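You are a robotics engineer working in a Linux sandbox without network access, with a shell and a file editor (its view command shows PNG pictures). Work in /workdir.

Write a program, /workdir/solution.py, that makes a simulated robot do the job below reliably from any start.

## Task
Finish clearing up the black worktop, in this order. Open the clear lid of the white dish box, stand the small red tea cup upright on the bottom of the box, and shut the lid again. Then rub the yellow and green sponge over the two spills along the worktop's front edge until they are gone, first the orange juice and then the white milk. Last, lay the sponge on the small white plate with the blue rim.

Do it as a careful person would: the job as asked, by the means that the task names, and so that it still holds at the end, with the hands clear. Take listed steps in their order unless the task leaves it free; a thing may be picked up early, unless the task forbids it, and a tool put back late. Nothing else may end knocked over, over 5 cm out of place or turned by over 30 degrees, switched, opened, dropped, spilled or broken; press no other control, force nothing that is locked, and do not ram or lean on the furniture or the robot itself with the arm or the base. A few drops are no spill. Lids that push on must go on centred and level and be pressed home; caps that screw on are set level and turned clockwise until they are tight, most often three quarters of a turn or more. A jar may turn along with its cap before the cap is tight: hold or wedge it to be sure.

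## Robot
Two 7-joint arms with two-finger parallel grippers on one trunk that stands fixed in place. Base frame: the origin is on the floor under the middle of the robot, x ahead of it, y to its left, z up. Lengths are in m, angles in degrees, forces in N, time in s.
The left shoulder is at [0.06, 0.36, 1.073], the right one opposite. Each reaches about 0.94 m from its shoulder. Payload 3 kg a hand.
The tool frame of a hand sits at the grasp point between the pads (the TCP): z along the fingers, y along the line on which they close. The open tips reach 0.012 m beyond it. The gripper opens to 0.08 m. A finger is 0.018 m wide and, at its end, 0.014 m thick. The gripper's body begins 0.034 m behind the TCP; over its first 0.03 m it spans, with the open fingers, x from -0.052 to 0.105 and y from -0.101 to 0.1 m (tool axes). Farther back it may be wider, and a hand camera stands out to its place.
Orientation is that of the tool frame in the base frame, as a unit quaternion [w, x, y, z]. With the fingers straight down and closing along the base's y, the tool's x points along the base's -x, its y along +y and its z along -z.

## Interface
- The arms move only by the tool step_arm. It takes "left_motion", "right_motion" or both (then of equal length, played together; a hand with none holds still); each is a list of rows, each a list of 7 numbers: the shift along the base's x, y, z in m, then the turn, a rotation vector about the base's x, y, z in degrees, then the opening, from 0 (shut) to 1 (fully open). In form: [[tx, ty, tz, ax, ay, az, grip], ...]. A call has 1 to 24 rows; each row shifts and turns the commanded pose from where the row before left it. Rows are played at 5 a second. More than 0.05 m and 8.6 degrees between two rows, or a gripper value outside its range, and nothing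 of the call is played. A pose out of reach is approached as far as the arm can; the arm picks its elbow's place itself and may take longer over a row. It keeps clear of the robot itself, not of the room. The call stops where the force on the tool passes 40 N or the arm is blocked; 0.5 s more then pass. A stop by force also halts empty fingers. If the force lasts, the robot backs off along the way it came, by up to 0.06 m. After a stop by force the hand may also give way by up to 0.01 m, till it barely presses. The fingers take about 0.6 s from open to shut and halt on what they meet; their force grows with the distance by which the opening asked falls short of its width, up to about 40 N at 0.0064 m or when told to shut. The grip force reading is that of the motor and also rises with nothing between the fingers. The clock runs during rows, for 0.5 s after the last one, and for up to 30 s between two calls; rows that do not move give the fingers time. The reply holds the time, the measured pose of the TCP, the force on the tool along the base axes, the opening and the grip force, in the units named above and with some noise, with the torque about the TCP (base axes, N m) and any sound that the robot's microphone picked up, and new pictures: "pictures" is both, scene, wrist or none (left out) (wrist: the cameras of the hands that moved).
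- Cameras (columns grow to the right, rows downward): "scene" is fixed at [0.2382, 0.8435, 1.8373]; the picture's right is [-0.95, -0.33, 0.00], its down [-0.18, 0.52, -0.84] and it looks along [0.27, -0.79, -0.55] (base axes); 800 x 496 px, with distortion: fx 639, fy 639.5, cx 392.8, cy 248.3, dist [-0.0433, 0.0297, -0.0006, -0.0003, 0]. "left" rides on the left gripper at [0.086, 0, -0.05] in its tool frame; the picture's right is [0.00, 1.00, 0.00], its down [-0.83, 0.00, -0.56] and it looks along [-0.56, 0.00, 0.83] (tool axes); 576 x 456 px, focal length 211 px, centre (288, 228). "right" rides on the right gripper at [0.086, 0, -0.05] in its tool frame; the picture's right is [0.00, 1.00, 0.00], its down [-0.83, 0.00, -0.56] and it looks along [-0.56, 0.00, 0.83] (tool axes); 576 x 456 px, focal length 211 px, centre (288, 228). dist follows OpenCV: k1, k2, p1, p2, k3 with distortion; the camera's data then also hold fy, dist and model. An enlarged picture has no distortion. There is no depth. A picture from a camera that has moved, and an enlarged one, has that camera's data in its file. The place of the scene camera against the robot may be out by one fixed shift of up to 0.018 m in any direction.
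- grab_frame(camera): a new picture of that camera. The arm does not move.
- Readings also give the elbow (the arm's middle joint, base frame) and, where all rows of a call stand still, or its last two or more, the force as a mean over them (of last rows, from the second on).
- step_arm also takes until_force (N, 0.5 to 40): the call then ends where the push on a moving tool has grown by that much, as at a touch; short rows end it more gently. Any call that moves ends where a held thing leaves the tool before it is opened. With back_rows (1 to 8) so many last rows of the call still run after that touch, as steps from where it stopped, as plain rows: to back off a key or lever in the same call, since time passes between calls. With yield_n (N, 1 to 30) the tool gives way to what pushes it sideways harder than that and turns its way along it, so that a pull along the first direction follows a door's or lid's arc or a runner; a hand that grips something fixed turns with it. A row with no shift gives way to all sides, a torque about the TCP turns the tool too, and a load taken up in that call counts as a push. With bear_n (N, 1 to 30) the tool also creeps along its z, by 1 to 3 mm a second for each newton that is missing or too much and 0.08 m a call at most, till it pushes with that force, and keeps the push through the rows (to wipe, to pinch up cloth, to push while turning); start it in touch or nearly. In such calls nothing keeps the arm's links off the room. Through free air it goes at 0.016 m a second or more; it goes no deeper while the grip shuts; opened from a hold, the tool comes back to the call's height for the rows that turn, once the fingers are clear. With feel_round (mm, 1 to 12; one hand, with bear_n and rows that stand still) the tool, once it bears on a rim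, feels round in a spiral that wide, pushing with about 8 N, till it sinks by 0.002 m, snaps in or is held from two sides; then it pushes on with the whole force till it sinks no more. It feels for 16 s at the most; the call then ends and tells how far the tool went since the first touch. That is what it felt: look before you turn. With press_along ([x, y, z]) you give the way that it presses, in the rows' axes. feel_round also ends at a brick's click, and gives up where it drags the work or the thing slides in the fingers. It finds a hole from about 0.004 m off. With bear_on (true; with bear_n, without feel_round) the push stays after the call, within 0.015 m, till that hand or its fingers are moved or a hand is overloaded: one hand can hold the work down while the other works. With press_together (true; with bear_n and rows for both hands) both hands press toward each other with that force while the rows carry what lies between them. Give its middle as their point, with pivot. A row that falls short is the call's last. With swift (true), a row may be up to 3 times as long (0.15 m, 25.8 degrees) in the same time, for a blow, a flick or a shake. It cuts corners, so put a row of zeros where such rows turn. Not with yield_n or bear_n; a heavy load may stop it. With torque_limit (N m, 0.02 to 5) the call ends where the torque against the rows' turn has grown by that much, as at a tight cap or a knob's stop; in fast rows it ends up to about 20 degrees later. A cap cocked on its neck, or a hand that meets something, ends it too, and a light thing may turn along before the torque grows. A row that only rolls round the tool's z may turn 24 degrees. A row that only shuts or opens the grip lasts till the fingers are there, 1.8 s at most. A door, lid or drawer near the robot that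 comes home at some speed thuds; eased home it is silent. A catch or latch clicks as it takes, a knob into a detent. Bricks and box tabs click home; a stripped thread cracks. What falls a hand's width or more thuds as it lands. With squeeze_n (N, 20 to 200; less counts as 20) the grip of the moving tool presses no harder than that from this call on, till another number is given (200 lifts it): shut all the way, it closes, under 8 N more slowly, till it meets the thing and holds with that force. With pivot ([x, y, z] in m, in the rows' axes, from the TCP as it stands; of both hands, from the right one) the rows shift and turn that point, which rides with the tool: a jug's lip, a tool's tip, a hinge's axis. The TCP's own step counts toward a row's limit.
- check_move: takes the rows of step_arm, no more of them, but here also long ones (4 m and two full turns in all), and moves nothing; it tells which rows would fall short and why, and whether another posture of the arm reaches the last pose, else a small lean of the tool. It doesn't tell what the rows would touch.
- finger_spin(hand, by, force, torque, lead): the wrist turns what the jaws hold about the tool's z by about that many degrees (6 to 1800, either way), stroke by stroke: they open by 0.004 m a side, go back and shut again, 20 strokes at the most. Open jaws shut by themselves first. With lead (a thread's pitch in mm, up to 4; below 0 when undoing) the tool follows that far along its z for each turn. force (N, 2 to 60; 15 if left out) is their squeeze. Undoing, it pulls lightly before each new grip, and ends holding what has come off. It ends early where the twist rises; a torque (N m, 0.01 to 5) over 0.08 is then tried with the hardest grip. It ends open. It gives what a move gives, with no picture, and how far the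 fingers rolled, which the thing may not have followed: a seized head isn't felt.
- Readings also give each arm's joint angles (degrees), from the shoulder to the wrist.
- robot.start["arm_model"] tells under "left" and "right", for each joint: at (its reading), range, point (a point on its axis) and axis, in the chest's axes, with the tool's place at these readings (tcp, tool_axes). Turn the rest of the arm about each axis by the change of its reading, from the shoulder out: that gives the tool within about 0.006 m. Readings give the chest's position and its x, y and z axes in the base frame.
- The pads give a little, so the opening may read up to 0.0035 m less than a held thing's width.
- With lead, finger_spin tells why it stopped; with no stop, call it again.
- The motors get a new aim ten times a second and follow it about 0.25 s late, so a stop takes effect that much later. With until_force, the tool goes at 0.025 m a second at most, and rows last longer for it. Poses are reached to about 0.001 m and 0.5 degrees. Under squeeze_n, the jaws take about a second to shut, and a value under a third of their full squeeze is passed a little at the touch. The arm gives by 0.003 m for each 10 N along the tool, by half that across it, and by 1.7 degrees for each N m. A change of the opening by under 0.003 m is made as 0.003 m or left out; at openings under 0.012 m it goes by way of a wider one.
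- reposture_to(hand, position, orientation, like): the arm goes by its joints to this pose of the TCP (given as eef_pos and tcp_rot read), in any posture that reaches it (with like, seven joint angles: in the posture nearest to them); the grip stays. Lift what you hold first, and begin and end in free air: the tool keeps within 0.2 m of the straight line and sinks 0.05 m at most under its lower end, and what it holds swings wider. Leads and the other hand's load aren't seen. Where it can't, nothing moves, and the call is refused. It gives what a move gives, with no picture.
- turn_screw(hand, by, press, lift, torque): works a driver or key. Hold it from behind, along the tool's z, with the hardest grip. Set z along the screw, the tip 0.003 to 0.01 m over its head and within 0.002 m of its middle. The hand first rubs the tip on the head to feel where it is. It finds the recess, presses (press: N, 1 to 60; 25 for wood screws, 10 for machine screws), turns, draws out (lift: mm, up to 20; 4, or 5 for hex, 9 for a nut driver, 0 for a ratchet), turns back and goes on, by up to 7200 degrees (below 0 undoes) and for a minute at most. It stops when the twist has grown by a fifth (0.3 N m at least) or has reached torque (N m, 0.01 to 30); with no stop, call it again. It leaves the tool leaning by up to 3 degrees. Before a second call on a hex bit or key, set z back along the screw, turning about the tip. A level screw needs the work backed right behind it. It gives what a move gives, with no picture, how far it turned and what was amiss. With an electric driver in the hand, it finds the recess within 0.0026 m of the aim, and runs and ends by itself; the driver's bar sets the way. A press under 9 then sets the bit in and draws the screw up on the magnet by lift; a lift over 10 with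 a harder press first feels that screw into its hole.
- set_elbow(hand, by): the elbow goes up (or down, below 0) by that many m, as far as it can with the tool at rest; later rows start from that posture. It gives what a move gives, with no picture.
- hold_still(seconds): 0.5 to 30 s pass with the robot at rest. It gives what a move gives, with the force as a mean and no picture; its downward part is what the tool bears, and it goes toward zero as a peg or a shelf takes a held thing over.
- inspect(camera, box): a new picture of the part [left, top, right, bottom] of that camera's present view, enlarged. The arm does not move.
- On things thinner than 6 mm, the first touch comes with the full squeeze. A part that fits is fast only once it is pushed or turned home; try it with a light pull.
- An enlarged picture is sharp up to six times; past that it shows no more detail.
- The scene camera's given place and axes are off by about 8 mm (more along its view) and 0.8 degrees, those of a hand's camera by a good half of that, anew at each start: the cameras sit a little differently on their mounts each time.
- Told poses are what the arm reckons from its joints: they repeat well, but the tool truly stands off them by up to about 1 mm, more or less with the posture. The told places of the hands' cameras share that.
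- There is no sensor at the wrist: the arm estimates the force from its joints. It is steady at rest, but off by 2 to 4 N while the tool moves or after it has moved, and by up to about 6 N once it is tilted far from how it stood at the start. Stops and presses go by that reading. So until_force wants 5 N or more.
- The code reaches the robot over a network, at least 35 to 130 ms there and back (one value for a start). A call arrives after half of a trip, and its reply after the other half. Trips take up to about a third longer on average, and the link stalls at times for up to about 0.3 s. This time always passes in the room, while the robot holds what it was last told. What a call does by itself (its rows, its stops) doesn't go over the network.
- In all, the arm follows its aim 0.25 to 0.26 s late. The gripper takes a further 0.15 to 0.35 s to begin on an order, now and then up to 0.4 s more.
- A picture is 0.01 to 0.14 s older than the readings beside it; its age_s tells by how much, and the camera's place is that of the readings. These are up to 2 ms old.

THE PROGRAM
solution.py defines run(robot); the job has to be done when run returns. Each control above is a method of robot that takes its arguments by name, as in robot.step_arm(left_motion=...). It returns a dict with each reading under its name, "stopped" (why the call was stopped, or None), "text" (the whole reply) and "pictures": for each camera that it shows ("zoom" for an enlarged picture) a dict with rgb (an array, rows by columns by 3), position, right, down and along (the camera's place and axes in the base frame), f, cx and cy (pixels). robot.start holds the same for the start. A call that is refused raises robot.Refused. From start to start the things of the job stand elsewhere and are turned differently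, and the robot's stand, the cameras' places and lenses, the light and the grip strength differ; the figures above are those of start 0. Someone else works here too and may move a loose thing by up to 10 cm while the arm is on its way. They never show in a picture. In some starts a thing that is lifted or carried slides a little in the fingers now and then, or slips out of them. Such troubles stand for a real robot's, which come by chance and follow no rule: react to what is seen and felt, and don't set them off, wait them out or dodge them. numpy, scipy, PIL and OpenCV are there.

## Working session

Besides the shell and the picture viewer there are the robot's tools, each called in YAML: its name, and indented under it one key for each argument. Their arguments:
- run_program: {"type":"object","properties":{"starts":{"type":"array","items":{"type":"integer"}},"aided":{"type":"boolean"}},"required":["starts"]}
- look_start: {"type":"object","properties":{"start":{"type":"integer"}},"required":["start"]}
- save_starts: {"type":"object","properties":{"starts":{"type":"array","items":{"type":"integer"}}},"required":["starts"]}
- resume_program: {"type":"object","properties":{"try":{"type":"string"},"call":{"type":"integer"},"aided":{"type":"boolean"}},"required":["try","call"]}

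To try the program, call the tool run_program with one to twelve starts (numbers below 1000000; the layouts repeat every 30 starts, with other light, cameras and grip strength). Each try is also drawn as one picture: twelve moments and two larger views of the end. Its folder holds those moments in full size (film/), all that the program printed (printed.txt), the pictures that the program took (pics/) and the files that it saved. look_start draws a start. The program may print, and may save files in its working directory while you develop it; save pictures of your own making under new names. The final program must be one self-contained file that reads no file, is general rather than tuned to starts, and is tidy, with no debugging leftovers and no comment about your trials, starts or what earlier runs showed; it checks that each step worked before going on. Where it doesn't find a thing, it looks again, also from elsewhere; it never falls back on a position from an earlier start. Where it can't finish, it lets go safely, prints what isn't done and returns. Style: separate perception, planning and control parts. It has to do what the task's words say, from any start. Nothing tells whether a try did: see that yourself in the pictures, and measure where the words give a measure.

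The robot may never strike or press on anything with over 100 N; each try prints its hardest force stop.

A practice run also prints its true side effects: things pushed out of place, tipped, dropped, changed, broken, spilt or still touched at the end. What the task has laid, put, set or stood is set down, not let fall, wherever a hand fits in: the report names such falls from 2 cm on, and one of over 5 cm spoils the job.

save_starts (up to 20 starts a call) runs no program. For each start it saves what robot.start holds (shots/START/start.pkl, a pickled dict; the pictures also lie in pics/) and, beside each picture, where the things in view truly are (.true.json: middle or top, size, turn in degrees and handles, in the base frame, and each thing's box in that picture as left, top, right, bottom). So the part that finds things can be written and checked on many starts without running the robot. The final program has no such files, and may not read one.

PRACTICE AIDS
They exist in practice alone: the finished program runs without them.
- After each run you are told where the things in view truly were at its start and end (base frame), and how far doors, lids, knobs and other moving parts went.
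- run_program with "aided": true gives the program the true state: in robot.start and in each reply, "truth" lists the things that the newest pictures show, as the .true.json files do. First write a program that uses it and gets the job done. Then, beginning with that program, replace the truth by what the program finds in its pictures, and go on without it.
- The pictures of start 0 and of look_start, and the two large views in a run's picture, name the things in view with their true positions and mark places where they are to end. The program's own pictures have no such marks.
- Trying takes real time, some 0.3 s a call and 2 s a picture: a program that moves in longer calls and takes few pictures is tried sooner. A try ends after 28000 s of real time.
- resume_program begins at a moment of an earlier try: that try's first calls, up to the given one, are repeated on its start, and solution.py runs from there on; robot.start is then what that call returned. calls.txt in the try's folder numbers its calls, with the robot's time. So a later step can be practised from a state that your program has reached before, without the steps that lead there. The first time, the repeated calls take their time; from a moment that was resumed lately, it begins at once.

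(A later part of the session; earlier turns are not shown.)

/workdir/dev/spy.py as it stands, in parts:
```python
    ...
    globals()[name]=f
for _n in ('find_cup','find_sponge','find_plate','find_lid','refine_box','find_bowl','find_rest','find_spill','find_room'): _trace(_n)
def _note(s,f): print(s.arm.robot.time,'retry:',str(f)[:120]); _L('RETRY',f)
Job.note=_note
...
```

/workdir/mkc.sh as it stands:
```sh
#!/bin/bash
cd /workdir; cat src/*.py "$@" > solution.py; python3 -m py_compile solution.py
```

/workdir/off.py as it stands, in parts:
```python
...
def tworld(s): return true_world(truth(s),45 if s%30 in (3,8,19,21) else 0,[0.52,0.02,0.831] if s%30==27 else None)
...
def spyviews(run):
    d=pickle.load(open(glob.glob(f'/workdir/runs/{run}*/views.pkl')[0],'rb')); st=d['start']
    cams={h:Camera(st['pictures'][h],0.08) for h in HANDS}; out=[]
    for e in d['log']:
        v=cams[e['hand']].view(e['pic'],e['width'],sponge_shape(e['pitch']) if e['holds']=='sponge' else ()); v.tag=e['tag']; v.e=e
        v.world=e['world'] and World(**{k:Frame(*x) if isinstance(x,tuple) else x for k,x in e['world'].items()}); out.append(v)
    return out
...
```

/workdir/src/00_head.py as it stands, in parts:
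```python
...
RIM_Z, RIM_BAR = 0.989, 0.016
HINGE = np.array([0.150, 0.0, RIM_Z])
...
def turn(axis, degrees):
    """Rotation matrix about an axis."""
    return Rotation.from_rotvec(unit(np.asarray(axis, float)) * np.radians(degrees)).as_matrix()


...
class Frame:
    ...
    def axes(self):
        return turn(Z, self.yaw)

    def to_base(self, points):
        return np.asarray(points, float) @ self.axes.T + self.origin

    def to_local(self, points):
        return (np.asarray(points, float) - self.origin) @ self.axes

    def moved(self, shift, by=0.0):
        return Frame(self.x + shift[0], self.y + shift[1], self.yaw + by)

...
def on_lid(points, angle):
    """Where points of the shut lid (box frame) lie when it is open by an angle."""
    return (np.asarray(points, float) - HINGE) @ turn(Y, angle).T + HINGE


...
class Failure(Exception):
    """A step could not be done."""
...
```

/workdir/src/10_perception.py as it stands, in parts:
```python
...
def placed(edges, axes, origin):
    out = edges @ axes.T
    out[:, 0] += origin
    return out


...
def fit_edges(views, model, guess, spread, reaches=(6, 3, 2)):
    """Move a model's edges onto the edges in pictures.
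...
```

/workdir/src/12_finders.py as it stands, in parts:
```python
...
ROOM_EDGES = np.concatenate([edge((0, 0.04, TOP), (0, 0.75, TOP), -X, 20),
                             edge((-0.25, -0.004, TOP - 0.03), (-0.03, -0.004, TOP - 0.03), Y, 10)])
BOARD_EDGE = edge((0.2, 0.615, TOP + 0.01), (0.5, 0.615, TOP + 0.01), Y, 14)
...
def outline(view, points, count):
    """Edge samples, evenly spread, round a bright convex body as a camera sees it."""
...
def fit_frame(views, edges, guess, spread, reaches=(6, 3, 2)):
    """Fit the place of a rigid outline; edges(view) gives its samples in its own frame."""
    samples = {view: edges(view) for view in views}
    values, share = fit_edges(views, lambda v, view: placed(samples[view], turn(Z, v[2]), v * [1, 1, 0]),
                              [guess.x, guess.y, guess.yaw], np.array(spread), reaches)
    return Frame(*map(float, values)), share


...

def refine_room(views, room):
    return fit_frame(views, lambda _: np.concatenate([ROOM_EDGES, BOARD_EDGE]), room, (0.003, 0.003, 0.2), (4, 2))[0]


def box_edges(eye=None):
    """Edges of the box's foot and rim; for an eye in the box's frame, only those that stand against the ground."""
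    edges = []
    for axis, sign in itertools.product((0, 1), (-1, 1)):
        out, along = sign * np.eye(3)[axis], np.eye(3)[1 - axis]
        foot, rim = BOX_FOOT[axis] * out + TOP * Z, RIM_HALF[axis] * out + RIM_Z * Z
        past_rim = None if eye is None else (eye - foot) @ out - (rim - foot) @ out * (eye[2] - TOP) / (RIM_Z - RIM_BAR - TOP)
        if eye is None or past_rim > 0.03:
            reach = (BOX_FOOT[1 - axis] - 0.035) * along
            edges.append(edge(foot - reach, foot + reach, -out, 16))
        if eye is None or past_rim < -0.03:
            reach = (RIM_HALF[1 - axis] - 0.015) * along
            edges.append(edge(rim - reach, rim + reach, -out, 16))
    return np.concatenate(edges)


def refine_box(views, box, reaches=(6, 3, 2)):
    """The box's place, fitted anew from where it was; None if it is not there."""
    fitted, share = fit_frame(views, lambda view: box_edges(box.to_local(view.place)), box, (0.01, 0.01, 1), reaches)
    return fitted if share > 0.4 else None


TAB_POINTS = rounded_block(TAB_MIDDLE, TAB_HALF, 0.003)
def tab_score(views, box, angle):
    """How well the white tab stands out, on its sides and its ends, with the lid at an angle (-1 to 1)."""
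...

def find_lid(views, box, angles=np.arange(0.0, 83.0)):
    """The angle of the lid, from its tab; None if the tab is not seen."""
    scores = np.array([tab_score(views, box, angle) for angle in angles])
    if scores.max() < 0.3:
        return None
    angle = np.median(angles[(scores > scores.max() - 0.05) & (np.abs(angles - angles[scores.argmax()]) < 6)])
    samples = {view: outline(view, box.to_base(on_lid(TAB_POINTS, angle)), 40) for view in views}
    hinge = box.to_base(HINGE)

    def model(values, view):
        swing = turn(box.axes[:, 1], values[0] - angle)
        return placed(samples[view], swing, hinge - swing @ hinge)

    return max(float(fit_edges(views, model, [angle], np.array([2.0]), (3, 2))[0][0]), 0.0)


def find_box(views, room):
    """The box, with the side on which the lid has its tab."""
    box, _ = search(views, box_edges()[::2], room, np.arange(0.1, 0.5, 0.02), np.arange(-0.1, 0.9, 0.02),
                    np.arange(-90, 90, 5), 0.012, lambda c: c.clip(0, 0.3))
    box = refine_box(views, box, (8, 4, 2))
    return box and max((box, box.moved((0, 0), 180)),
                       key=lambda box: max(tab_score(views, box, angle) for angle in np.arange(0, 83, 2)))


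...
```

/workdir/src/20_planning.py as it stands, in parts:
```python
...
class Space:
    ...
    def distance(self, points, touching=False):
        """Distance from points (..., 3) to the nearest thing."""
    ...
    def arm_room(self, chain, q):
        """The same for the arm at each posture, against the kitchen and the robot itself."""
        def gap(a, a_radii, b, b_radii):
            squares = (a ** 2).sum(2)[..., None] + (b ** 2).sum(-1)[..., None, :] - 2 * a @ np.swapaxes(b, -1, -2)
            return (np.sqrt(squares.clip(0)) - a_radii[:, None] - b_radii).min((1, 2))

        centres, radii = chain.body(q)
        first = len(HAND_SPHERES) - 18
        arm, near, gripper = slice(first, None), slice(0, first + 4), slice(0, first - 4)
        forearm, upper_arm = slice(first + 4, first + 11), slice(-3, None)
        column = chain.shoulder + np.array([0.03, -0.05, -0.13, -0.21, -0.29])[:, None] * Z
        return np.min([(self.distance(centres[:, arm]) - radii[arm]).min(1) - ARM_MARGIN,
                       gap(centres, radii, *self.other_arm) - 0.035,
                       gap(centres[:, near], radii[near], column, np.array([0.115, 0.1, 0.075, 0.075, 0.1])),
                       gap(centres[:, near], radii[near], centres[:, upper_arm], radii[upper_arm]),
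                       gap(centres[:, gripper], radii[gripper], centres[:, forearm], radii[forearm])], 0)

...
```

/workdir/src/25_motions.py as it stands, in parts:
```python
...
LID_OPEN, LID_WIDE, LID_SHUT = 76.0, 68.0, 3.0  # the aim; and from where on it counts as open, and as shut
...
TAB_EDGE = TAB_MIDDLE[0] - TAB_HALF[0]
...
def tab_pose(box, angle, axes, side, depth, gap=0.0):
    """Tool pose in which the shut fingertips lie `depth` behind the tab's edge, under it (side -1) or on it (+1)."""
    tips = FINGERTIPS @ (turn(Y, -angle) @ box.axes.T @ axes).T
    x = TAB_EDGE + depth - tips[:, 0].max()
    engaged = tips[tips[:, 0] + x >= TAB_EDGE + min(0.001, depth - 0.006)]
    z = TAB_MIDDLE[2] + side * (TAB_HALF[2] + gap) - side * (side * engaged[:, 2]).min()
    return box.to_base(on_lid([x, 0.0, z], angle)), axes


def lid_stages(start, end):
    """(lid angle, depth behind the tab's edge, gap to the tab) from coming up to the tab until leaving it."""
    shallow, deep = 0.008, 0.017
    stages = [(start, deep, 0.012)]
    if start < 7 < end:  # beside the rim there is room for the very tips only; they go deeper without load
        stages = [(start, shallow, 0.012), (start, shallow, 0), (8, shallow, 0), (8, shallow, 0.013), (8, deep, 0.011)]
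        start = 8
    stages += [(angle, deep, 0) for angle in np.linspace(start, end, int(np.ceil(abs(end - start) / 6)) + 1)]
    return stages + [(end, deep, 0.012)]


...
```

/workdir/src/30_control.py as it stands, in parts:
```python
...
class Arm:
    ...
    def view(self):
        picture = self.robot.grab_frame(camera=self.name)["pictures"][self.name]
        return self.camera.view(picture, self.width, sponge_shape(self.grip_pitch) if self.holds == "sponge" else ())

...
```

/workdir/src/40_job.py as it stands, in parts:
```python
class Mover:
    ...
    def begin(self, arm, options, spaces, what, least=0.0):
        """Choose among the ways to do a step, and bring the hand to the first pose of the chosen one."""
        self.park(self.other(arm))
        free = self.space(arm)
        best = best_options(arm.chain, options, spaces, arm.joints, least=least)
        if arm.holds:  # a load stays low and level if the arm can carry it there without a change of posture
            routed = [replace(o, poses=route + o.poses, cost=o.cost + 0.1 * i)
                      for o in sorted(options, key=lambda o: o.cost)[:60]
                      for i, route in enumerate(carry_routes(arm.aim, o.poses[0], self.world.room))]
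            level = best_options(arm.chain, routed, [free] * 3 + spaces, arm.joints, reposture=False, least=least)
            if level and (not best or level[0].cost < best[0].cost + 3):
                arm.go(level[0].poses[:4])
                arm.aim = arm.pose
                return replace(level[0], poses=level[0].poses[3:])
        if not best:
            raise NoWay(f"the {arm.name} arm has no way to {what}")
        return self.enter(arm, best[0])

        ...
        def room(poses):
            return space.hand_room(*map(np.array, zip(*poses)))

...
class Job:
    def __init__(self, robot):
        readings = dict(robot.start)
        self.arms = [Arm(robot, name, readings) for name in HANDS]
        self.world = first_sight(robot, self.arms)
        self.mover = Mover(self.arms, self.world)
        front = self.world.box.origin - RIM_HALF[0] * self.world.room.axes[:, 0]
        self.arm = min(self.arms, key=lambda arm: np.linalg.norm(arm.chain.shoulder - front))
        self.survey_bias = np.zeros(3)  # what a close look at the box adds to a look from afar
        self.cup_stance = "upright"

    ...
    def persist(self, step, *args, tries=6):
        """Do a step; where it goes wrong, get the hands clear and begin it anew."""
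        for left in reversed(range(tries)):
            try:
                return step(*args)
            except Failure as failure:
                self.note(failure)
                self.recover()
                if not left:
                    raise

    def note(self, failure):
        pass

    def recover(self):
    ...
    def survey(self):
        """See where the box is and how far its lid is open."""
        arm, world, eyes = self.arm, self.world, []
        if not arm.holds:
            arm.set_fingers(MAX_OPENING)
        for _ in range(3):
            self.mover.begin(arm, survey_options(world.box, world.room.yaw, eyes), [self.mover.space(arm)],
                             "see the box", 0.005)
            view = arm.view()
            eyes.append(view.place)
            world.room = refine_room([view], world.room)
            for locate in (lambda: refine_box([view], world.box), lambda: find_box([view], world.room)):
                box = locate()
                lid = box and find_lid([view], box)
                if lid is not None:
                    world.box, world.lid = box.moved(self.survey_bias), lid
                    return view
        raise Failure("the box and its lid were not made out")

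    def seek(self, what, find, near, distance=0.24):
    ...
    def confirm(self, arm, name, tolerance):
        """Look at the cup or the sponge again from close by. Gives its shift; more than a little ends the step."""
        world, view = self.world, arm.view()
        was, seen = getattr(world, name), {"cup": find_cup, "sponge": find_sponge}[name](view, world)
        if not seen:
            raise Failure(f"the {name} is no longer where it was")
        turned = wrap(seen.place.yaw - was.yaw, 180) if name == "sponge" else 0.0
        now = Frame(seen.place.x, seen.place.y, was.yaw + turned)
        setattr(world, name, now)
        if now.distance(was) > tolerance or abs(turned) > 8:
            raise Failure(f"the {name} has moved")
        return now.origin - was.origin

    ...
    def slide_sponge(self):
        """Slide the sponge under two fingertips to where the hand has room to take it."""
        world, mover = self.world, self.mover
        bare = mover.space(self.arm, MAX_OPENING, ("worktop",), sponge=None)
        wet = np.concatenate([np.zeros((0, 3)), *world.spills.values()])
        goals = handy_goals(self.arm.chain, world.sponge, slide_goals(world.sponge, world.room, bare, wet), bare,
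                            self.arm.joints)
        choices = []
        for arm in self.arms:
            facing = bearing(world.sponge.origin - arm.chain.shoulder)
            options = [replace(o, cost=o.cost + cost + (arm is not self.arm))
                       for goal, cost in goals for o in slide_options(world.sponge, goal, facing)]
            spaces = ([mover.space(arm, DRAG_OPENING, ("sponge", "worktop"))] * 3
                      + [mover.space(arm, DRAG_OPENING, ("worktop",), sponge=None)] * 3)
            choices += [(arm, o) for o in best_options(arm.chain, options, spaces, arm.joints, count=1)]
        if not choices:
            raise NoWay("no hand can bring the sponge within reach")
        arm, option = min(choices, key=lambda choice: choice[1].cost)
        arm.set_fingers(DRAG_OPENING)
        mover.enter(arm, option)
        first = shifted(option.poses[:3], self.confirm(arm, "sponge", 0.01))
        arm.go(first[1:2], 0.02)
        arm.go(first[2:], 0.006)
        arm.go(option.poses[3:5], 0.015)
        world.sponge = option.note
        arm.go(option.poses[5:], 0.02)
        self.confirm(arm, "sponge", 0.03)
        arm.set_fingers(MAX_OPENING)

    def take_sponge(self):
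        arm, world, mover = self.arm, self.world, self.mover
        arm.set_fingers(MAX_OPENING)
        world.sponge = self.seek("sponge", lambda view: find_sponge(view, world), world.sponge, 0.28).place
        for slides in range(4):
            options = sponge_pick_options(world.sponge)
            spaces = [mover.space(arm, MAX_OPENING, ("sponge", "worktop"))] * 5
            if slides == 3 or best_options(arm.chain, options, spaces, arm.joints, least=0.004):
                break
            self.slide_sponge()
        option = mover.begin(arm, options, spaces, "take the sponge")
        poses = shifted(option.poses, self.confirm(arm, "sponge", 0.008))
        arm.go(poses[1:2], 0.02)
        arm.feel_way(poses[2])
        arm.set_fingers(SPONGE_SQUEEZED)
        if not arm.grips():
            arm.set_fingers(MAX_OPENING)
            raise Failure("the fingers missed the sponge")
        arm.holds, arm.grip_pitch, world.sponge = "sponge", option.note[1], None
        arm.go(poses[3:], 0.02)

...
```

```bash
cd /workdir && python3 - <<'E'
import re
def sub(f,a,b,n=1):
    s=open(f).read(); assert s.count(a)>=1,(f,a); open(f,'w').write(s.replace(a,b) if n==0 else s.replace(a,b,n))
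f='src/12_finders.py'
s=open(f).read()
i=s.index('def find_lid('); j=s.index('def find_box(')
s=s[:i]+'''def fit_tab(views, box, angle, play, reaches):
    """The box's place and the lid's angle that fit the tab best, and the share of its outline that was found."""
    samples = {view: outline(view, box.to_base(on_lid(TAB_POINTS, angle)), 60) for view in views}
    hinge = box.to_base(HINGE)

    def model(values, view):
        swing = turn(box.axes[:, 1], values[2] - angle)
        return placed(samples[view], swing, hinge - swing @ hinge + values * [1, 1, 0])

    values, share = fit_edges(views, model, [0, 0, angle], np.array([play, play, 2.0]), reaches)
    return box.moved(values[:2]), float(values[2]), share


def find_lid(views, box):
    """The angle of the lid, from its tab; None if the tab is not seen."""
    angles = np.arange(0.0, 83.0)
    scores = np.array([tab_score(views, box, angle) for angle in angles])
    if scores.max() < 0.3:
        return None
    angle = np.median(angles[(scores > scores.max() - 0.05) & (np.abs(angles - angles[scores.argmax()]) < 6)])
    return max(fit_tab(views, box, angle, 1e-5, (3, 2))[1], 0.0)


'''+s[j:]
s=s.replace("if eye is None or past_rim < -0.03:","if eye is None or past_rim < -0.03 and eye[2] > RIM_Z + 0.06:")
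s=s.replace("room, (0.003, 0.003, 0.2), (4, 2))[0]","room, (0.004, 0.004, 0.2), (7, 4, 2))[0]")
open(f,'w').write(s)
sub('src/20_planning.py','[0.115, 0.1, 0.075, 0.075, 0.1]','[0.14, 0.14, 0.075, 0.075, 0.1]')
sub('src/25_motions.py','''    shallow, deep = 0.008, 0.017
    stages = [(start, deep, 0.012)]
    if start < 7 < end:  # beside the rim there is room for the very tips only; they go deeper without load
        stages = [(start, shallow, 0.012), (start, shallow, 0), (8, shallow, 0), (8, shallow, 0.013), (8, deep, 0.011)]
        start = 8
''','''    shallow, deep = 0.011, 0.017
    stages = [(start, deep, 0.012)]
    if start < 7 < end:  # the tips come in level until they are at the rim, and go deeper later, without load
        stages = [(start, -0.004, 0.017), (start, shallow, 0.017), (start, shallow, 0),
                  (8, shallow, 0), (8, shallow, 0.013), (8, deep, 0.011)]
        start = 8
''')
sub('src/25_motions.py','''    engaged = tips[tips[:, 0] + x >= TAB_EDGE + min(0.001, depth - 0.006)]''','''    engaged = tips[tips[:, 0] >= tips[:, 0].max() - max(depth - 0.001, 0.01)]''')
f='src/40_job.py'
sub(f,'''        view = arm.view()
        if start:
            start = find_lid([view], world.box, start + np.arange(-4.0, 4.1)) or start
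        else:
            box = refine_box([view], world.box)
            if not box or box.distance(world.box) > 0.012:
                raise Failure("the box has moved")
            ahead = box.axes[:, 0]
            shift = ahead * (ahead @ (box.origin - world.box.origin))
            world.box, self.survey_bias = world.box.moved(shift), self.survey_bias + shift
        poses''','''        view = arm.view()
        if start:
            box, start, share = fit_tab([view], world.box, start, 0.006, (14, 8, 4, 2))
        else:
            box, share = refine_box([view], world.box), 1.0
        if not box or share < 0.5 or box.distance(world.box) > 0.02:
            raise Failure("the lid's tab is not where it was")
        world.box = box
        poses''')
sub(f,"world.box, world.lid = box.moved(self.survey_bias), lid","world.box, world.lid = box, min(lid, LID_OPEN)")
sub(f,"        self.survey_bias = np.zeros(3)  # what a close look at the box adds to a look from afar\n","        self.failures = 0  # of the step at hand\n")
sub(f,'''        for left in reversed(range(tries)):
            try:
                return step(*args)
            except Failure as failure:
                self.note(failure)
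                self.recover()
                if not left:
                    raise''','''        for self.failures in range(tries):
            try:
                return step(*args)
            except Failure as failure:
                self.note(failure)
                self.recover()
                if self.failures == tries - 1:
                    raise''')
sub(f,'''            eyes.append(view.place)
            found = find(view)''','''            eyes.append(view.place)
            world.room = refine_room([view], world.room)
            found = find(view)''')
sub(f,'''        setattr(world, name, now)
        if now.distance(was) > tolerance or abs(turned) > 8:''','''        setattr(world, name, now)
        if now.distance(was) + 0.001 * abs(turned) > tolerance:''')
sub(f,'self.confirm(arm, "sponge", 0.01))','self.confirm(arm, "sponge", 0.02))')
sub(f,'self.confirm(arm, "sponge", 0.03)','self.confirm(arm, "sponge", 0.1)')
sub(f,'self.confirm(arm, "sponge", 0.008))','self.confirm(arm, "sponge", 0.014))')
sub(f,"arm.joints, least=0.004):\n                break","arm.joints,\n                                           least=0.0 if slides > 1 else 0.004 * (1 + self.failures)):\n                break")
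E
cat > t10.py <<'E'
from off import *
from t9 import runs
for r,n in runs:
    V=spyviews(r); T=tworld(n); out=[]
    for v in V:
        if v.tag in('look<seek','confirm<take_sponge','confirm<slide_sponge') and not v.e['holds']:
            R=refine_room([v],v.world.room)
            out.append(v.tag[:9]+' %.0f>%.0f,%.0f>%.0f'%tuple(1000*(T.room.to_local(F.to_base(p))-p)[k] for k,p in ((0,np.array([0,.3,0])),(1,np.array([.27,.615,0]))) for F in (v.world.room,R)))
    print(n,out)
E
python3 t10.py; grep -n "depth - 0.001" src/25_motions.py
```

```text
7 ['look<seek 6>6,8>8', 'look<seek 6>6,8>2', 'confirm<t 6>0,8>2', 'look<seek 6>6,8>2', 'confirm<t 6>1,8>2', 'look<seek 6>6,8>2', 'confirm<t 6>0,8>2', 'look<seek 6>6,8>2', 'confirm<t 6>1,8>2', 'look<seek 6>6,8>1', 'confirm<t 6>1,8>2', 'look<seek 6>6,8>2', 'confirm<t 6>1,8>2']
6 ['look<seek 1>4,1>3', 'look<seek 2>2,1>1', 'confirm<s 2>-0,1>2', 'confirm<s 2>5,1>3', 'look<seek 2>3,1>1', 'confirm<t 2>6,1>-2']
1 ['look<seek 1>2,6>8', 'look<seek 1>7,6>1', 'confirm<s 1>-7,6>8', 'confirm<s 1>2,6>6', 'confirm<t 1>1,6>0']
2 ['look<seek -0>2,-1>2', 'look<seek 0>0,-1>1', 'confirm<s 0>1,-1>0', 'confirm<s 0>0,-1>-0', 'confirm<t 0>-0,-1>-0']
4 ['look<seek 4>4,7>9', 'look<seek 5>5,7>1', 'confirm<s 5>5,7>5', 'confirm<s 5>5,7>5', 'confirm<t 5>4,7>1']
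5 ['look<seek -1>2,3>5', 'look<seek -0>6,3>0', 'confirm<s -0>-1,3>-1', 'confirm<s -0>6,3>-1', 'confirm<t -0>7,3>-1']
8 ['look<seek 6>5,6>5', 'look<seek 6>6,5>2', 'confirm<t 6>5,5>0']
10 ['look<seek 10>7,7>7']
17 ['look<seek -2>4,-3>4', 'look<seek -2>-2,-3>0', 'confirm<s -2>-2,-3>4', 'confirm<s -2>-2,-3>4', 'confirm<s -2>-1,-3>-1', 'confirm<s -2>-1,-3>-3', 'confirm<t -2>3,-3>-1']
13 ['look<seek 2>3,-1>4', 'look<seek 2>2,-1>-0', 'confirm<s 2>4,-1>2', 'confirm<s 2>2,-1>4', 'confirm<t 2>1,-1>-1']
3 ['look<seek -7>-12,5>5', 'look<seek -7>-6,5>5', 'confirm<t -7>-6,5>5']
64:    engaged = tips[tips[:, 0] >= tips[:, 0].max() - max(depth - 0.001, 0.01)]
```

```bash
cd /workdir && python3 - <<'E'
def sub(f,a,b,n=1):
    s=open(f).read(); assert s.count(a)>=1,(f,a); open(f,'w').write(s.replace(a,b) if n==0 else s.replace(a,b,n))
sub('src/12_finders.py','''def refine_room(views, room):
    return fit_frame(views, lambda _: np.concatenate([ROOM_EDGES, BOARD_EDGE]), room, (0.004, 0.004, 0.2), (7, 4, 2))[0]''',
'''def refine_room(views, room, edges=np.concatenate([ROOM_EDGES, BOARD_EDGE])):
    return fit_frame(views, lambda _: edges, room, (0.004, 0.004, 0.2), (7, 4, 2))[0]''')
sub('src/40_job.py','''            world.room = refine_room([view], world.room)
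            found = find(view)''','''            world.room = refine_room([view], world.room, BOARD_EDGE)
            found = find(view)''')
sub('dev/spy.py',"'find_lid',","'find_lid','fit_tab',")
sub('dev/spy.py',"str(f)[:120]","str(f)[:80]")
E
./mkc.sh dev/spy.py
```

```text
(no output)
```

run_program:
  starts: [37,40,41,42,43,44,45,46,48,49]
  aided: true

```text
start 37: the program ran to its end; ended at 269 s after 154 calls; force stops 0; side effects: none; picture: runs/025_start37/film.png
truly, at the start (base frame, m): dish box lid middle [0.687, -0.335, 1.081], turned to -0.0 degrees (shut 0.0, open 80.0); tea cup middle [0.449, -0.29, 0.842], turned -90.0 degrees; dish box top [0.69, -0.335, 0.825], turned -90.0 degrees; sponge middle [0.648, -0.001, 0.836]; plate middle [0.47, -0.03, 0.831], turned -90.0 degrees
truly, at the end (base frame, m): dish box lid middle [0.687, -0.335, 1.081], turned to -0.0 degrees (shut 0.0, open 80.0); tea cup middle [0.704, -0.296, 0.847], turned -165.0 degrees; dish box top [0.69, -0.335, 0.825], turned -90.0 degrees; sponge middle [0.469, -0.03, 0.844]; plate middle [0.47, -0.03, 0.831], turned -90.0 degrees
truly, parts that move: dish box lid turns from 0 (shut) to 80 (open) degrees: -0 at the start, -0 to 75.9 on the way, -0 at the end; dish cupboard door turns from 0 (shut) to 88 (open) degrees: 0 at the start, 0 to 0 on the way, 0 at the end; bowl cupboard door turns from 0 (shut) to 92 (open) degrees: 0 at the start, 0 to 0 on the way, 0 at the end; gas hob right knob turns from 0 (shut) to 160 (open) degrees: 0 at the start, 0 to 0 on the way, 0 at the end
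done, cpu 27

start 40: the program ran to its end; ended at 253 s after 129 calls; force stops 0; side effects: none; picture: runs/025_start40/film.png
truly, at the start (base frame, m): dish box lid middle [0.787, -0.335, 1.081], turned to -0.0 degrees (shut 0.0, open 80.0); tea cup middle [0.515, -0.28, 0.842], turned -81.0 degrees; dish box top [0.79, -0.335, 0.825], turned -90.0 degrees; sponge middle [0.767, -0.033, 0.836]; plate middle [0.57, -0.03, 0.831], turned -90.0 degrees
truly, at the end (base frame, m): dish box lid middle [0.788, -0.335, 1.081], turned to -0.0 degrees (shut 0.0, open 80.0); tea cup middle [0.805, -0.297, 0.847], turned -155.0 degrees; dish box top [0.791, -0.335, 0.825], turned -90.0 degrees; sponge middle [0.569, -0.029, 0.844]; plate middle [0.57, -0.03, 0.831], turned -90.0 degrees
truly, parts that move: dish box lid turns from 0 (shut) to 80 (open) degrees: -0 at the start, -0 to 76.2 on the way, -0 at the end; dish cupboard door turns from 0 (shut) to 88 (open) degrees: 0 at the start, 0 to 0 on the way, 0 at the end; bowl cupboard door turns from 0 (shut) to 92 (open) degrees: 0 at the start, 0 to 0 on the way, 0 at the end; gas hob right knob turns from 0 (shut) to 160 (open) degrees: 0 at the start, 0 to 0 on the way, 0 at the end
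done, cpu 24

start 41: the program ran to its end; ended at 297 s after 162 calls; force stops 0; side effects: none; picture: runs/025_start41/film.png
truly, at the start (base frame, m): dish box lid middle [0.787, -0.285, 1.081], turned to -0.0 degrees (shut 0.0, open 80.0); tea cup middle [0.581, -0.249, 0.842], turned 98.0 degrees; dish box top [0.79, -0.285, 0.825], turned -90.0 degrees; sponge middle [0.769, 0.041, 0.836]; plate middle [0.57, 0.02, 0.831], turned -90.0 degrees; cooker hood fan switch middle [0.602, 0.195, 1.559], slid to -0.0 (shut 0.0, open 0.014); cooker hood light switch middle [0.602, 0.235, 1.559], slid to -0.0 (shut 0.0, open 0.014)
truly, at the end (base frame, m): dish box lid middle [0.79, -0.285, 1.081], turned to -0.0 degrees (shut 0.0, open 80.0); tea cup middle [0.813, -0.244, 0.847], turned -8.0 degrees; dish box top [0.793, -0.285, 0.825], turned -90.0 degrees; sponge middle [0.571, 0.019, 0.844]; plate middle [0.57, 0.02, 0.831], turned -90.0 degrees
truly, parts that move: dish box lid turns from 0 (shut) to 80 (open) degrees: -0 at the start, -0 to 76.2 on the way, -0 at the end; cooker hood fan switch slides from 0 (shut) to 14 (open) mm: -0 at the start, -0 to -0 on the way, -0 at the end; cooker hood light switch slides from 0 (shut) to 14 (open) mm: -0 at the start, -0 to -0 on the way, -0 at the end; dish cupboard door turns from 0 (shut) to 88 (open) degrees: 0 at the start, 0 to 0 on the way, 0 at the end; bowl cupboard door turns from 0 (shut) to 92 (open) degrees: 0 at the start, 0 to 0 on the way, 0 at the end; gas hob right knob turns from 0 (shut) to 160 (open) degrees: 0 at the start, 0 to 0 on the way, 0 at the end; cooker hood grease filter turns from 0 (shut) to 80 (open) degrees: 0 at the start, 0 to 0 on the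 way, 0 at the end
166.0 STOP step_arm stopped in row 2 (right hand): the held thing left the tool; the commanded pose is now the measured one
167.1 retry: the fingers missed the sponge
183.3 STOP step_arm stopped in row 2 (right hand): the held thing left the tool; the commanded pose is now the measured one
done, cpu 27

start 42: the program ran to its end; ended at 280 s after 149 calls; force stops 0; side effects: none; picture: runs/025_start42/film.png
truly, at the start (base frame, m): dish box lid middle [0.737, -0.285, 1.081], turned to -0.0 degrees (shut 0.0, open 80.0); tea cup middle [0.499, -0.24, 0.842], turned -90.0 degrees; dish box top [0.74, -0.285, 0.825], turned -90.0 degrees; sponge middle [0.826, 0.015, 0.836]; plate middle [0.52, 0.02, 0.831], turned -90.0 degrees; cooker hood fan switch middle [0.552, 0.195, 1.559], slid to -0.0 (shut 0.0, open 0.014); cooker hood light switch middle [0.552, 0.235, 1.559], slid to -0.0 (shut 0.0, open 0.014)
truly, at the end (base frame, m): dish box lid middle [0.739, -0.285, 1.081], turned to -0.0 degrees (shut 0.0, open 80.0); tea cup middle [0.76, -0.244, 0.847], turned -165.0 degrees; dish box top [0.742, -0.285, 0.825], turned -90.0 degrees; sponge middle [0.52, 0.02, 0.844]; plate middle [0.52, 0.02, 0.831], turned -90.0 degrees
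truly, parts that move: dish box lid turns from 0 (shut) to 80 (open) degrees: -0 at the start, -0 to 76.2 on the way, -0 at the end; cooker hood fan switch slides from 0 (shut) to 14 (open) mm: -0 at the start, -0 to -0 on the way, -0 at the end; cooker hood light switch slides from 0 (shut) to 14 (open) mm: -0 at the start, -0 to -0 on the way, -0 at the end; dish cupboard door turns from 0 (shut) to 88 (open) degrees: 0 at the start, 0 to 0 on the way, 0 at the end; bowl cupboard door turns from 0 (shut) to 92 (open) degrees: 0 at the start, 0 to 0 on the way, 0 at the end; gas hob right knob turns from 0 (shut) to 160 (open) degrees: 0 at the start, 0 to 0 on the way, 0 at the end; gas hob left knob turns from 0 (shut) to 160 (open) degrees: 0 at the start, 0 to 0 on the way, 0 at the end; cooker hood grease filter turns from 0 (shut) to 80 (open) degrees: 0 at the start, 0 to 0 on the way, 0 at the end
done, cpu 28

start 43: the program ran to its end; ended at 48 s after 33 calls; force stops 0; side effects: none; picture: runs/025_start43/film.png
truly, at the start (base frame, m): dish box lid middle [0.637, -0.285, 1.081], turned to -0.0 degrees (shut 0.0, open 80.0); tea cup middle [0.414, -0.251, 0.842], turned 99.0 degrees; dish box top [0.64, -0.285, 0.825], turned -90.0 degrees; sponge middle [0.599, 0.04, 0.836]; plate middle [0.42, 0.02, 0.831], turned -90.0 degrees; cooker hood fan switch middle [0.452, 0.195, 1.559], slid to -0.0 (shut 0.0, open 0.014); cooker hood light switch middle [0.452, 0.235, 1.559], slid to -0.0 (shut 0.0, open 0.014)
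truly, at the end (base frame, m): dish box lid middle [0.637, -0.285, 1.081], turned to -0.0 degrees (shut 0.0, open 80.0); tea cup middle [0.414, -0.251, 0.842], turned 99.0 degrees; dish box top [0.64, -0.285, 0.825], turned -90.0 degrees; sponge middle [0.599, 0.04, 0.836]; plate middle [0.42, 0.02, 0.831], turned -90.0 degrees
truly, parts that move: dish box lid turns from 0 (shut) to 80 (open) degrees: -0 at the start, -0 to -0 on the way, -0 at the end; cooker hood fan switch slides from 0 (shut) to 14 (open) mm: -0 at the start, -0 to -0 on the way, -0 at the end; cooker hood light switch slides from 0 (shut) to 14 (open) mm: -0 at the start, -0 to -0 on the way, -0 at the end
15.7 retry: the right arm has no way to swing the lid
21.7 retry: the right arm has no way to swing the lid
28.0 retry: the right arm has no way to swing the lid
34.7 retry: the right arm has no way to swing the lid
41.0 retry: the right arm has no way to swing the lid
47.5 retry: the right arm has no way to swing the lid
FAILED open the lid the right arm has no way to swing the lid

start 44: the program ran to its end; ended at 271 s after 144 calls; force stops 0; side effects: none; picture: runs/025_start44/film.png
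truly, at the start (base frame, m): dish box lid middle [0.687, -0.285, 1.081], turned to -0.0 degrees (shut 0.0, open 80.0); tea cup middle [0.449, -0.24, 0.842], turned -90.0 degrees; dish box top [0.69, -0.285, 0.825], turned -90.0 degrees; sponge middle [0.759, 0.04, 0.836]; plate middle [0.47, 0.02, 0.831], turned -90.0 degrees; cooker hood fan switch middle [0.502, 0.195, 1.559], slid to -0.0 (shut 0.0, open 0.014); cooker hood light switch middle [0.502, 0.235, 1.559], slid to -0.0 (shut 0.0, open 0.014)
truly, at the end (base frame, m): dish box lid middle [0.689, -0.285, 1.081], turned to -0.0 degrees (shut 0.0, open 80.0); tea cup middle [0.708, -0.248, 0.847], turned 174.0 degrees; dish box top [0.692, -0.285, 0.825], turned -90.0 degrees; sponge middle [0.47, 0.02, 0.844]; plate middle [0.47, 0.02, 0.831], turned -90.0 degrees
truly, parts that move: dish box lid turns from 0 (shut) to 80 (open) degrees: -0 at the start, -0 to 76.2 on the way, -0 at the end; cooker hood fan switch slides from 0 (shut) to 14 (open) mm: -0 at the start, -0 to -0 on the way, -0 at the end; cooker hood light switch slides from 0 (shut) to 14 (open) mm: -0 at the start, -0 to -0 on the way, -0 at the end; cooker hood grease filter turns from 0 (shut) to 80 (open) degrees: 0 at the start, 0 to 0 on the way, 0 at the end; dish cupboard door turns from 0 (shut) to 88 (open) degrees: 0 at the start, 0 to 0 on the way, 0 at the end; bowl cupboard door turns from 0 (shut) to 92 (open) degrees: 0 at the start, 0 to 0 on the way, 0 at the end; gas hob right knob turns from 0 (shut) to 160 (open) degrees: 0 at the start, 0 to 0 on the way, 0 at the end
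done, cpu 28

start 45: the program ran to its end; ended at 289 s after 148 calls; force stops 0; side effects: none; picture: runs/025_start45/film.png
truly, at the start (base frame, m): dish box lid middle [0.737, -0.285, 1.081], turned to -0.0 degrees (shut 0.0, open 80.0); tea cup middle [0.524, -0.248, 0.842], turned -147.0 degrees; dish box top [0.74, -0.285, 0.825], turned -90.0 degrees; sponge middle [0.827, 0.013, 0.836]; plate middle [0.52, 0.02, 0.831], turned -90.0 degrees; cooker hood fan switch middle [0.552, 0.195, 1.559], slid to -0.0 (shut 0.0, open 0.014); cooker hood light switch middle [0.552, 0.235, 1.559], slid to -0.0 (shut 0.0, open 0.014)
truly, at the end (base frame, m): dish box lid middle [0.741, -0.285, 1.081], turned to -0.0 degrees (shut 0.0, open 80.0); tea cup middle [0.765, -0.24, 0.847], turned 136.0 degrees; dish box top [0.744, -0.285, 0.825], turned -90.0 degrees; sponge middle [0.522, 0.022, 0.844]; plate middle [0.52, 0.02, 0.831], turned -90.0 degrees
truly, parts that move: dish box lid turns from 0 (shut) to 80 (open) degrees: -0 at the start, -0 to 76.1 on the way, -0 at the end; cooker hood fan switch slides from 0 (shut) to 14 (open) mm: -0 at the start, -0 to -0 on the way, -0 at the end; cooker hood light switch slides from 0 (shut) to 14 (open) mm: -0 at the start, -0 to -0 on the way, -0 at the end; dish cupboard door turns from 0 (shut) to 88 (open) degrees: 0 at the start, 0 to 0 on the way, 0 at the end; bowl cupboard door turns from 0 (shut) to 92 (open) degrees: 0 at the start, 0 to 0 on the way, 0 at the end; gas hob right knob turns from 0 (shut) to 160 (open) degrees: 0 at the start, 0 to 0 on the way, 0 at the end
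done, cpu 28

start 46: the program ran to its end; ended at 279 s after 154 calls; force stops 0; side effects: none; picture: runs/025_start46/film.png
truly, at the start (base frame, m): dish box lid middle [0.687, -0.285, 1.081], turned to -0.0 degrees (shut 0.0, open 80.0); tea cup middle [0.421, -0.244, 0.842], turned 173.0 degrees; dish box top [0.69, -0.285, 0.825], turned -90.0 degrees; sponge middle [0.683, 0.014, 0.836]; plate middle [0.47, 0.02, 0.831], turned -90.0 degrees; cooker hood fan switch middle [0.502, 0.195, 1.559], slid to -0.0 (shut 0.0, open 0.014); cooker hood light switch middle [0.502, 0.235, 1.559], slid to -0.0 (shut 0.0, open 0.014)
truly, at the end (base frame, m): dish box lid middle [0.689, -0.285, 1.081], turned to -0.0 degrees (shut 0.0, open 80.0); tea cup middle [0.707, -0.243, 0.847], turned 141.0 degrees; dish box top [0.692, -0.285, 0.825], turned -90.0 degrees; sponge middle [0.469, 0.021, 0.844]; plate middle [0.47, 0.02, 0.831], turned -90.0 degrees
truly, parts that move: dish box lid turns from 0 (shut) to 80 (open) degrees: -0 at the start, -0 to 76.1 on the way, -0 at the end; cooker hood fan switch slides from 0 (shut) to 14 (open) mm: -0 at the start, -0 to -0 on the way, -0 at the end; cooker hood light switch slides from 0 (shut) to 14 (open) mm: -0 at the start, -0 to -0 on the way, -0 at the end; cooker hood grease filter turns from 0 (shut) to 80 (open) degrees: 0 at the start, 0 to 0 on the way, 0 at the end; dish cupboard door turns from 0 (shut) to 88 (open) degrees: 0 at the start, 0 to 0 on the way, 0 at the end; bowl cupboard door turns from 0 (shut) to 92 (open) degrees: 0 at the start, 0 to 0 on the way, 0 at the end; gas hob right knob turns from 0 (shut) to 160 (open) degrees: 0 at the start, 0 to 0 on the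 way, 0 at the end
158.6 STOP step_arm stopped in row 2 (right hand): the held thing left the tool; the commanded pose is now the measured one
done, cpu 27

start 48: the program ran to its end; ended at 275 s after 144 calls; force stops 0; side effects: none; picture: runs/025_start48/film.png
truly, at the start (base frame, m): dish box lid middle [0.687, -0.285, 1.081], turned to -0.0 degrees (shut 0.0, open 80.0); tea cup middle [0.427, -0.233, 0.842], turned 120.0 degrees; dish box top [0.69, -0.285, 0.825], turned -90.0 degrees; sponge middle [0.655, 0.029, 0.836]; plate middle [0.47, 0.02, 0.831], turned -90.0 degrees
truly, at the end (base frame, m): dish box lid middle [0.691, -0.285, 1.081], turned to -0.0 degrees (shut 0.0, open 80.0); tea cup middle [0.717, -0.245, 0.847], turned 59.0 degrees; dish box top [0.694, -0.285, 0.825], turned -90.0 degrees; sponge middle [0.471, 0.019, 0.844]; plate middle [0.47, 0.02, 0.831], turned -90.0 degrees
truly, parts that move: dish box lid turns from 0 (shut) to 80 (open) degrees: -0 at the start, -0 to 76.1 on the way, -0 at the end; dish cupboard door turns from 0 (shut) to 88 (open) degrees: 0 at the start, 0 to 0 on the way, 0 at the end; bowl cupboard door turns from 0 (shut) to 92 (open) degrees: 0 at the start, 0 to 0 on the way, 0 at the end; gas hob right knob turns from 0 (shut) to 160 (open) degrees: 0 at the start, 0 to 0 on the way, 0 at the end
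158.6 STOP step_arm stopped in row 2 (right hand): the held thing left the tool; the commanded pose is now the measured one
done, cpu 25

start 49: the program ran to its end; ended at 268 s after 143 calls; force stops 0; side effects: none; picture: runs/025_start49/film.png
truly, at the start (base frame, m): dish box lid middle [0.758, 0.355, 1.081], turned to -0.0 degrees (shut 0.0, open 80.0); tea cup middle [0.54, 0.21, 0.842], turned 166.0 degrees; dish box top [0.76, 0.357, 0.825], turned -45.0 degrees; sponge middle [0.479, 0.537, 0.836]; plate middle [0.389, 0.417, 0.831], turned -45.0 degrees
truly, at the end (base frame, m): dish box lid middle [0.76, 0.358, 1.081], turned to -0.0 degrees (shut 0.0, open 80.0); tea cup middle [0.746, 0.401, 0.847], turned 105.0 degrees; dish box top [0.762, 0.36, 0.825], turned -45.0 degrees; sponge middle [0.388, 0.419, 0.844]; plate middle [0.389, 0.417, 0.831], turned -45.0 degrees; sink tap spout middle [0.557, -0.869, 1.097], turned to 0.0 degrees (shut -5.0, open 90.0)
truly, parts that move: dish box lid turns from 0 (shut) to 80 (open) degrees: -0 at the start, -0 to 76.4 on the way, -0 at the end; dish cupboard door turns from 0 (shut) to 88 (open) degrees: 0 at the start, 0 to 0 on the way, 0 at the end; bowl cupboard door turns from 0 (shut) to 92 (open) degrees: 0 at the start, 0 to 0 on the way, 0 at the end; gas hob right knob turns from 0 (shut) to 160 (open) degrees: 0 at the start, 0 to 0 on the way, 0 at the end; sink tap spout turns from -5 (shut) to 90 (open) degrees: 0 at the start, 0 to 0 on the way, 0 at the end
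145.1 STOP step_arm stopped in row 2 (left hand): the held thing left the tool; the commanded pose is now the measured one
done, cpu 27
```

```bash
cd /workdir; for n in 41 46 48 49; do echo == $n; grep -n -B4 -A5 "held thing left" runs/025_start$n/log.txt | cut -c1-200; done
```

```text
== 41
142-   view 16 confirm<take_sponge
143-       find_sponge Sighting(place=Frame(x=0.7329391542900511, y=0.03373050432975417, yaw=125.00306238138081), stance='flat', error=0.0006232576465155161)
144-101 161.0 step_arm right {} [0.733, 0.034, 0.8718] F [-0.3, 3.6, 0.8] w 0.0794 0.1 q [48.9, 60.5, -27.3, 59.7, 10.5, 63.2, 85.0]  {}
145-102 163.0 step_arm right {'until_force': 10} [0.7331, 0.0338, 0.8417] F [0.1, 3.0, 1.0] w 0.0794 0.0 q [48.4, 63.1, -26.6, 59.3, 10.7, 60.9, 85.4]  {}
146:103 166.0 step_arm right {} [0.7333, 0.034, 0.8418] F [-0.2, 2.9, 2.2] w 0.0293 12.2 q [48.4, 63.1, -26.6, 59.4, 10.7, 60.8, 85.4] stopped in row 2 (right hand): the held thing left the tool; the 
147-104 167.1 step_arm right {} [0.7331, 0.0339, 0.8414] F [-0.1, 2.9, 0.2] w 0.0799 0.1 q [48.4, 63.1, -26.6, 59.4, 10.7, 60.8, 85.4]  {}
148-RETRY the fingers missed the sponge
149-105 170.5 step_arm right {'until_force': 20} [0.7295, 0.0411, 0.9118] F [1.5, 2.3, -1.5] w 0.0799 0.1 q [49.3, 57.7, -27.3, 58.6, 9.4, 67.0, 85.3]  {}
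150-106 171.5 step_arm right {} [0.7295, 0.0411, 0.9117] F [1.4, 2.1, -1.4] w 0.0799 0.1 q [49.3, 57.7, -27.3, 58.5, 9.4, 66.9, 85.3]  {}
151-107 173.1 reposture_to right {} [0.6934, 0.0517, 1.0402] F [-0.2, 1.0, -0.1] w 0.0799 0.1 q [44.6, 42.6, -18.3, 62.1, 11.1, 75.9, 53.2]  {}
--
157-   view 18 confirm<take_sponge
158-       find_sponge Sighting(place=Frame(x=0.7331528470393832, y=0.033575733028633946, yaw=124.69156610982155), stance='flat', error=0.0005973044477329572)
159-113 178.0 step_arm right {} [0.7321, 0.0335, 0.871] F [0.5, 1.6, 1.0] w 0.0799 0.1 q [49.0, 60.2, -27.3, 60.4, 10.6, 62.7, 84.9]  {}
160-114 179.9 step_arm right {'until_force': 10} [0.7324, 0.0332, 0.8411] F [0.4, 0.9, 0.2] w 0.0799 0.1 q [48.5, 62.9, -26.6, 59.9, 10.8, 60.6, 85.4]  {}
161:115 183.3 step_arm right {} [0.7324, 0.0336, 0.8414] F [0.1, 0.5, 1.0] w 0.0377 8.0 q [48.6, 62.9, -26.6, 59.9, 10.8, 60.5, 85.4] stopped in row 2 (right hand): the held thing left the tool; the c
162-116 184.8 step_arm right {} [0.728, 0.041, 0.9205] F [-1.0, 3.5, -0.6] w 0.0377 7.7 q [49.6, 56.7, -27.5, 59.2, 9.3, 67.3, 85.3]  {}
163-117 191.0 step_arm right {} [0.5593, -0.3534, 0.9967] F [-0.3, 1.7, -0.6] w 0.0377 7.3 q [37.3, -11.0, -38.2, 147.5, -16.8, 22.2, 13.0]  {}
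164-   view 19 look<spill_left
165-       find_plate None
166-119 194.0 step_arm right {} [0.5586, -0.3542, 1.1204] F [1.1, 1.5, 0.4] w 0.0377 8.0 q [39.6, -18.3, -35.9, 129.2, -13.1, 58.4, 10.5]  {}
== 46
136-   view 16 confirm<take_sponge
137-       find_sponge Sighting(place=Frame(x=0.602508709808777, y=0.045980179690121935, yaw=47.7061747621113), stance='flat', error=0.0008351887119220366)
138-95 153.3 step_arm right {} [0.6025, 0.0463, 0.8711] F [-0.3, -0.6, 1.3] w 0.08 0.2 q [8.6, 52.2, 40.5, 79.4, -33.6, 75.1, -171.6]  {}
139-96 155.3 step_arm right {'until_force': 10} [0.6022, 0.0461, 0.8408] F [-0.5, -0.4, 0.0] w 0.08 0.0 q [9.3, 54.6, 39.3, 79.5, -34.7, 72.6, -171.2]  {}
140:97 158.6 step_arm right {} [0.6025, 0.0465, 0.8411] F [-1.4, 0.2, 1.0] w 0.0373 10.1 q [9.3, 54.6, 39.3, 79.5, -34.7, 72.6, -171.1] stopped in row 2 (right hand): the held thing left the tool; the
141-98 160.2 step_arm right {} [0.6087, 0.0531, 0.9205] F [0.1, -1.3, -0.7] w 0.0377 6.8 q [9.5, 49.9, 41.4, 75.2, -31.7, 80.5, -173.0]  {}
142-99 163.4 reposture_to right {} [0.6472, -0.0271, 1.2913] F [-2.6, 0.1, -1.7] w 0.0377 7.8 q [8.2, 14.7, 41.7, 86.0, -71.3, 83.2, -158.0]  {}
143-100 165.6 reposture_to right {} [0.6129, -0.1264, 1.2542] F [-1.1, 0.4, -0.2] w 0.0377 8.0 q [-5.0, -6.2, 35.5, 107.5, -39.3, 61.8, -120.1]  {}
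144-101 167.4 reposture_to right {} [0.5803, -0.2504, 1.2507] F [-2.7, -0.3, -0.1] w 0.0377 7.6 q [-19.5, -26.9, 30.6, 128.9, -7.2, 40.4, -82.6]  {}
145-102 169.2 reposture_to right {} [0.5077, -0.4253, 1.2792] F [0.0, -0.1, -1.3] w 0.0377 7.9 q [-34.7, -48.0, 26.2, 150.1, 25.7, 19.0, -46.2]  {}
== 48
136-   view 16 confirm<take_sponge
137-       find_sponge Sighting(place=Frame(x=0.6579157012405005, y=0.035760398868527644, yaw=-34.099801076425706), stance='flat', error=0.00036511208985896175)
138-95 153.2 step_arm right {} [0.6581, 0.036, 0.8709] F [0.4, -1.8, 0.9] w 0.08 0.0 q [52.4, 42.5, -19.2, 91.1, -6.9, 43.2, 78.8]  {}
139-96 155.2 step_arm right {'until_force': 10} [0.6575, 0.0362, 0.8407] F [-0.1, -1.1, 3.0] w 0.08 0.0 q [53.1, 45.8, -20.1, 90.8, -5.2, 40.6, 78.7]  {}
140:97 158.6 step_arm right {} [0.6576, 0.0361, 0.8412] F [0.3, -0.6, 2.7] w 0.0375 7.5 q [53.1, 45.8, -20.1, 90.9, -5.2, 40.5, 78.7] stopped in row 2 (right hand): the held thing left the tool; the c
141-98 160.2 step_arm right {} [0.6476, 0.0432, 0.9183] F [1.4, -2.0, 0.4] w 0.0375 8.5 q [55.2, 37.7, -21.2, 92.1, -6.6, 47.3, 78.4]  {}
142-99 165.8 step_arm right {} [0.4605, -0.3553, 0.9964] F [-0.9, -1.7, -0.4] w 0.0375 8.5 q [45.0, -38.5, -51.2, 161.2, -53.0, 35.0, 37.3]  {}
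143-   view 17 look<spill_left
144-       find_plate None
145-101 168.3 step_arm right {} [0.4609, -0.3547, 1.1204] F [0.8, -0.8, -0.7] w 0.0375 8.0 q [51.3, -45.2, -41.8, 143.0, -33.1, 69.0, 28.2]  {}
== 49
124-   view 14 confirm<take_sponge
125-       find_sponge Sighting(place=Frame(x=0.47837203904555897, y=0.5363936099573045, yaw=111.7690360797872), stance='flat', error=0.0005239924855941697)
126-85 139.5 step_arm left {} [0.4788, 0.5364, 0.8707] F [-2.1, 1.3, 0.6] w 0.0797 0.1 q [-16.7, 6.6, -8.1, 144.6, 28.9, 32.5, -117.2]  {}
127-86 141.7 step_arm left {'until_force': 10} [0.4784, 0.5362, 0.8412] F [-1.3, 0.1, 0.2] w 0.0797 0.0 q [-22.6, 11.2, -1.5, 144.2, 31.6, 28.5, -119.9]  {}
128:87 145.1 step_arm left {} [0.4786, 0.5364, 0.8413] F [-1.6, 0.3, 0.9] w 0.0379 7.2 q [-22.6, 11.2, -1.5, 144.2, 31.7, 28.4, -120.0] stopped in row 2 (left hand): the held thing left the tool; the 
129-88 146.6 step_arm left {} [0.4743, 0.546, 0.9192] F [-0.9, -0.2, -0.5] w 0.0379 7.9 q [-22.9, -0.3, -4.3, 144.1, 22.0, 39.6, -111.9]  {}
130-89 149.3 reposture_to left {} [0.5177, 0.6344, 1.0386] F [-1.5, 0.3, -1.0] w 0.0379 7.9 q [-17.3, -5.1, -15.3, 132.6, 10.7, 42.2, -80.6]  {}
131-90 150.8 reposture_to left {} [0.5157, 0.7217, 1.1738] F [-0.7, -0.7, -1.5] w 0.0379 8.1 q [-13.1, -9.8, -24.9, 121.1, -0.3, 44.6, -49.3]  {}
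132-91 152.5 reposture_to left {} [0.6939, 0.5289, 1.2253] F [-2.9, -0.7, -1.6] w 0.0379 7.4 q [-4.4, -1.1, -10.0, 109.4, -6.2, 37.7, -7.0]  {}
133-92 154.3 reposture_to left {} [0.7734, 0.2482, 1.2668] F [-3.1, -0.5, 0.9] w 0.0379 8.3 q [9.1, 7.5, 0.4, 97.7, -13.3, 31.1, 35.7]  {}
```

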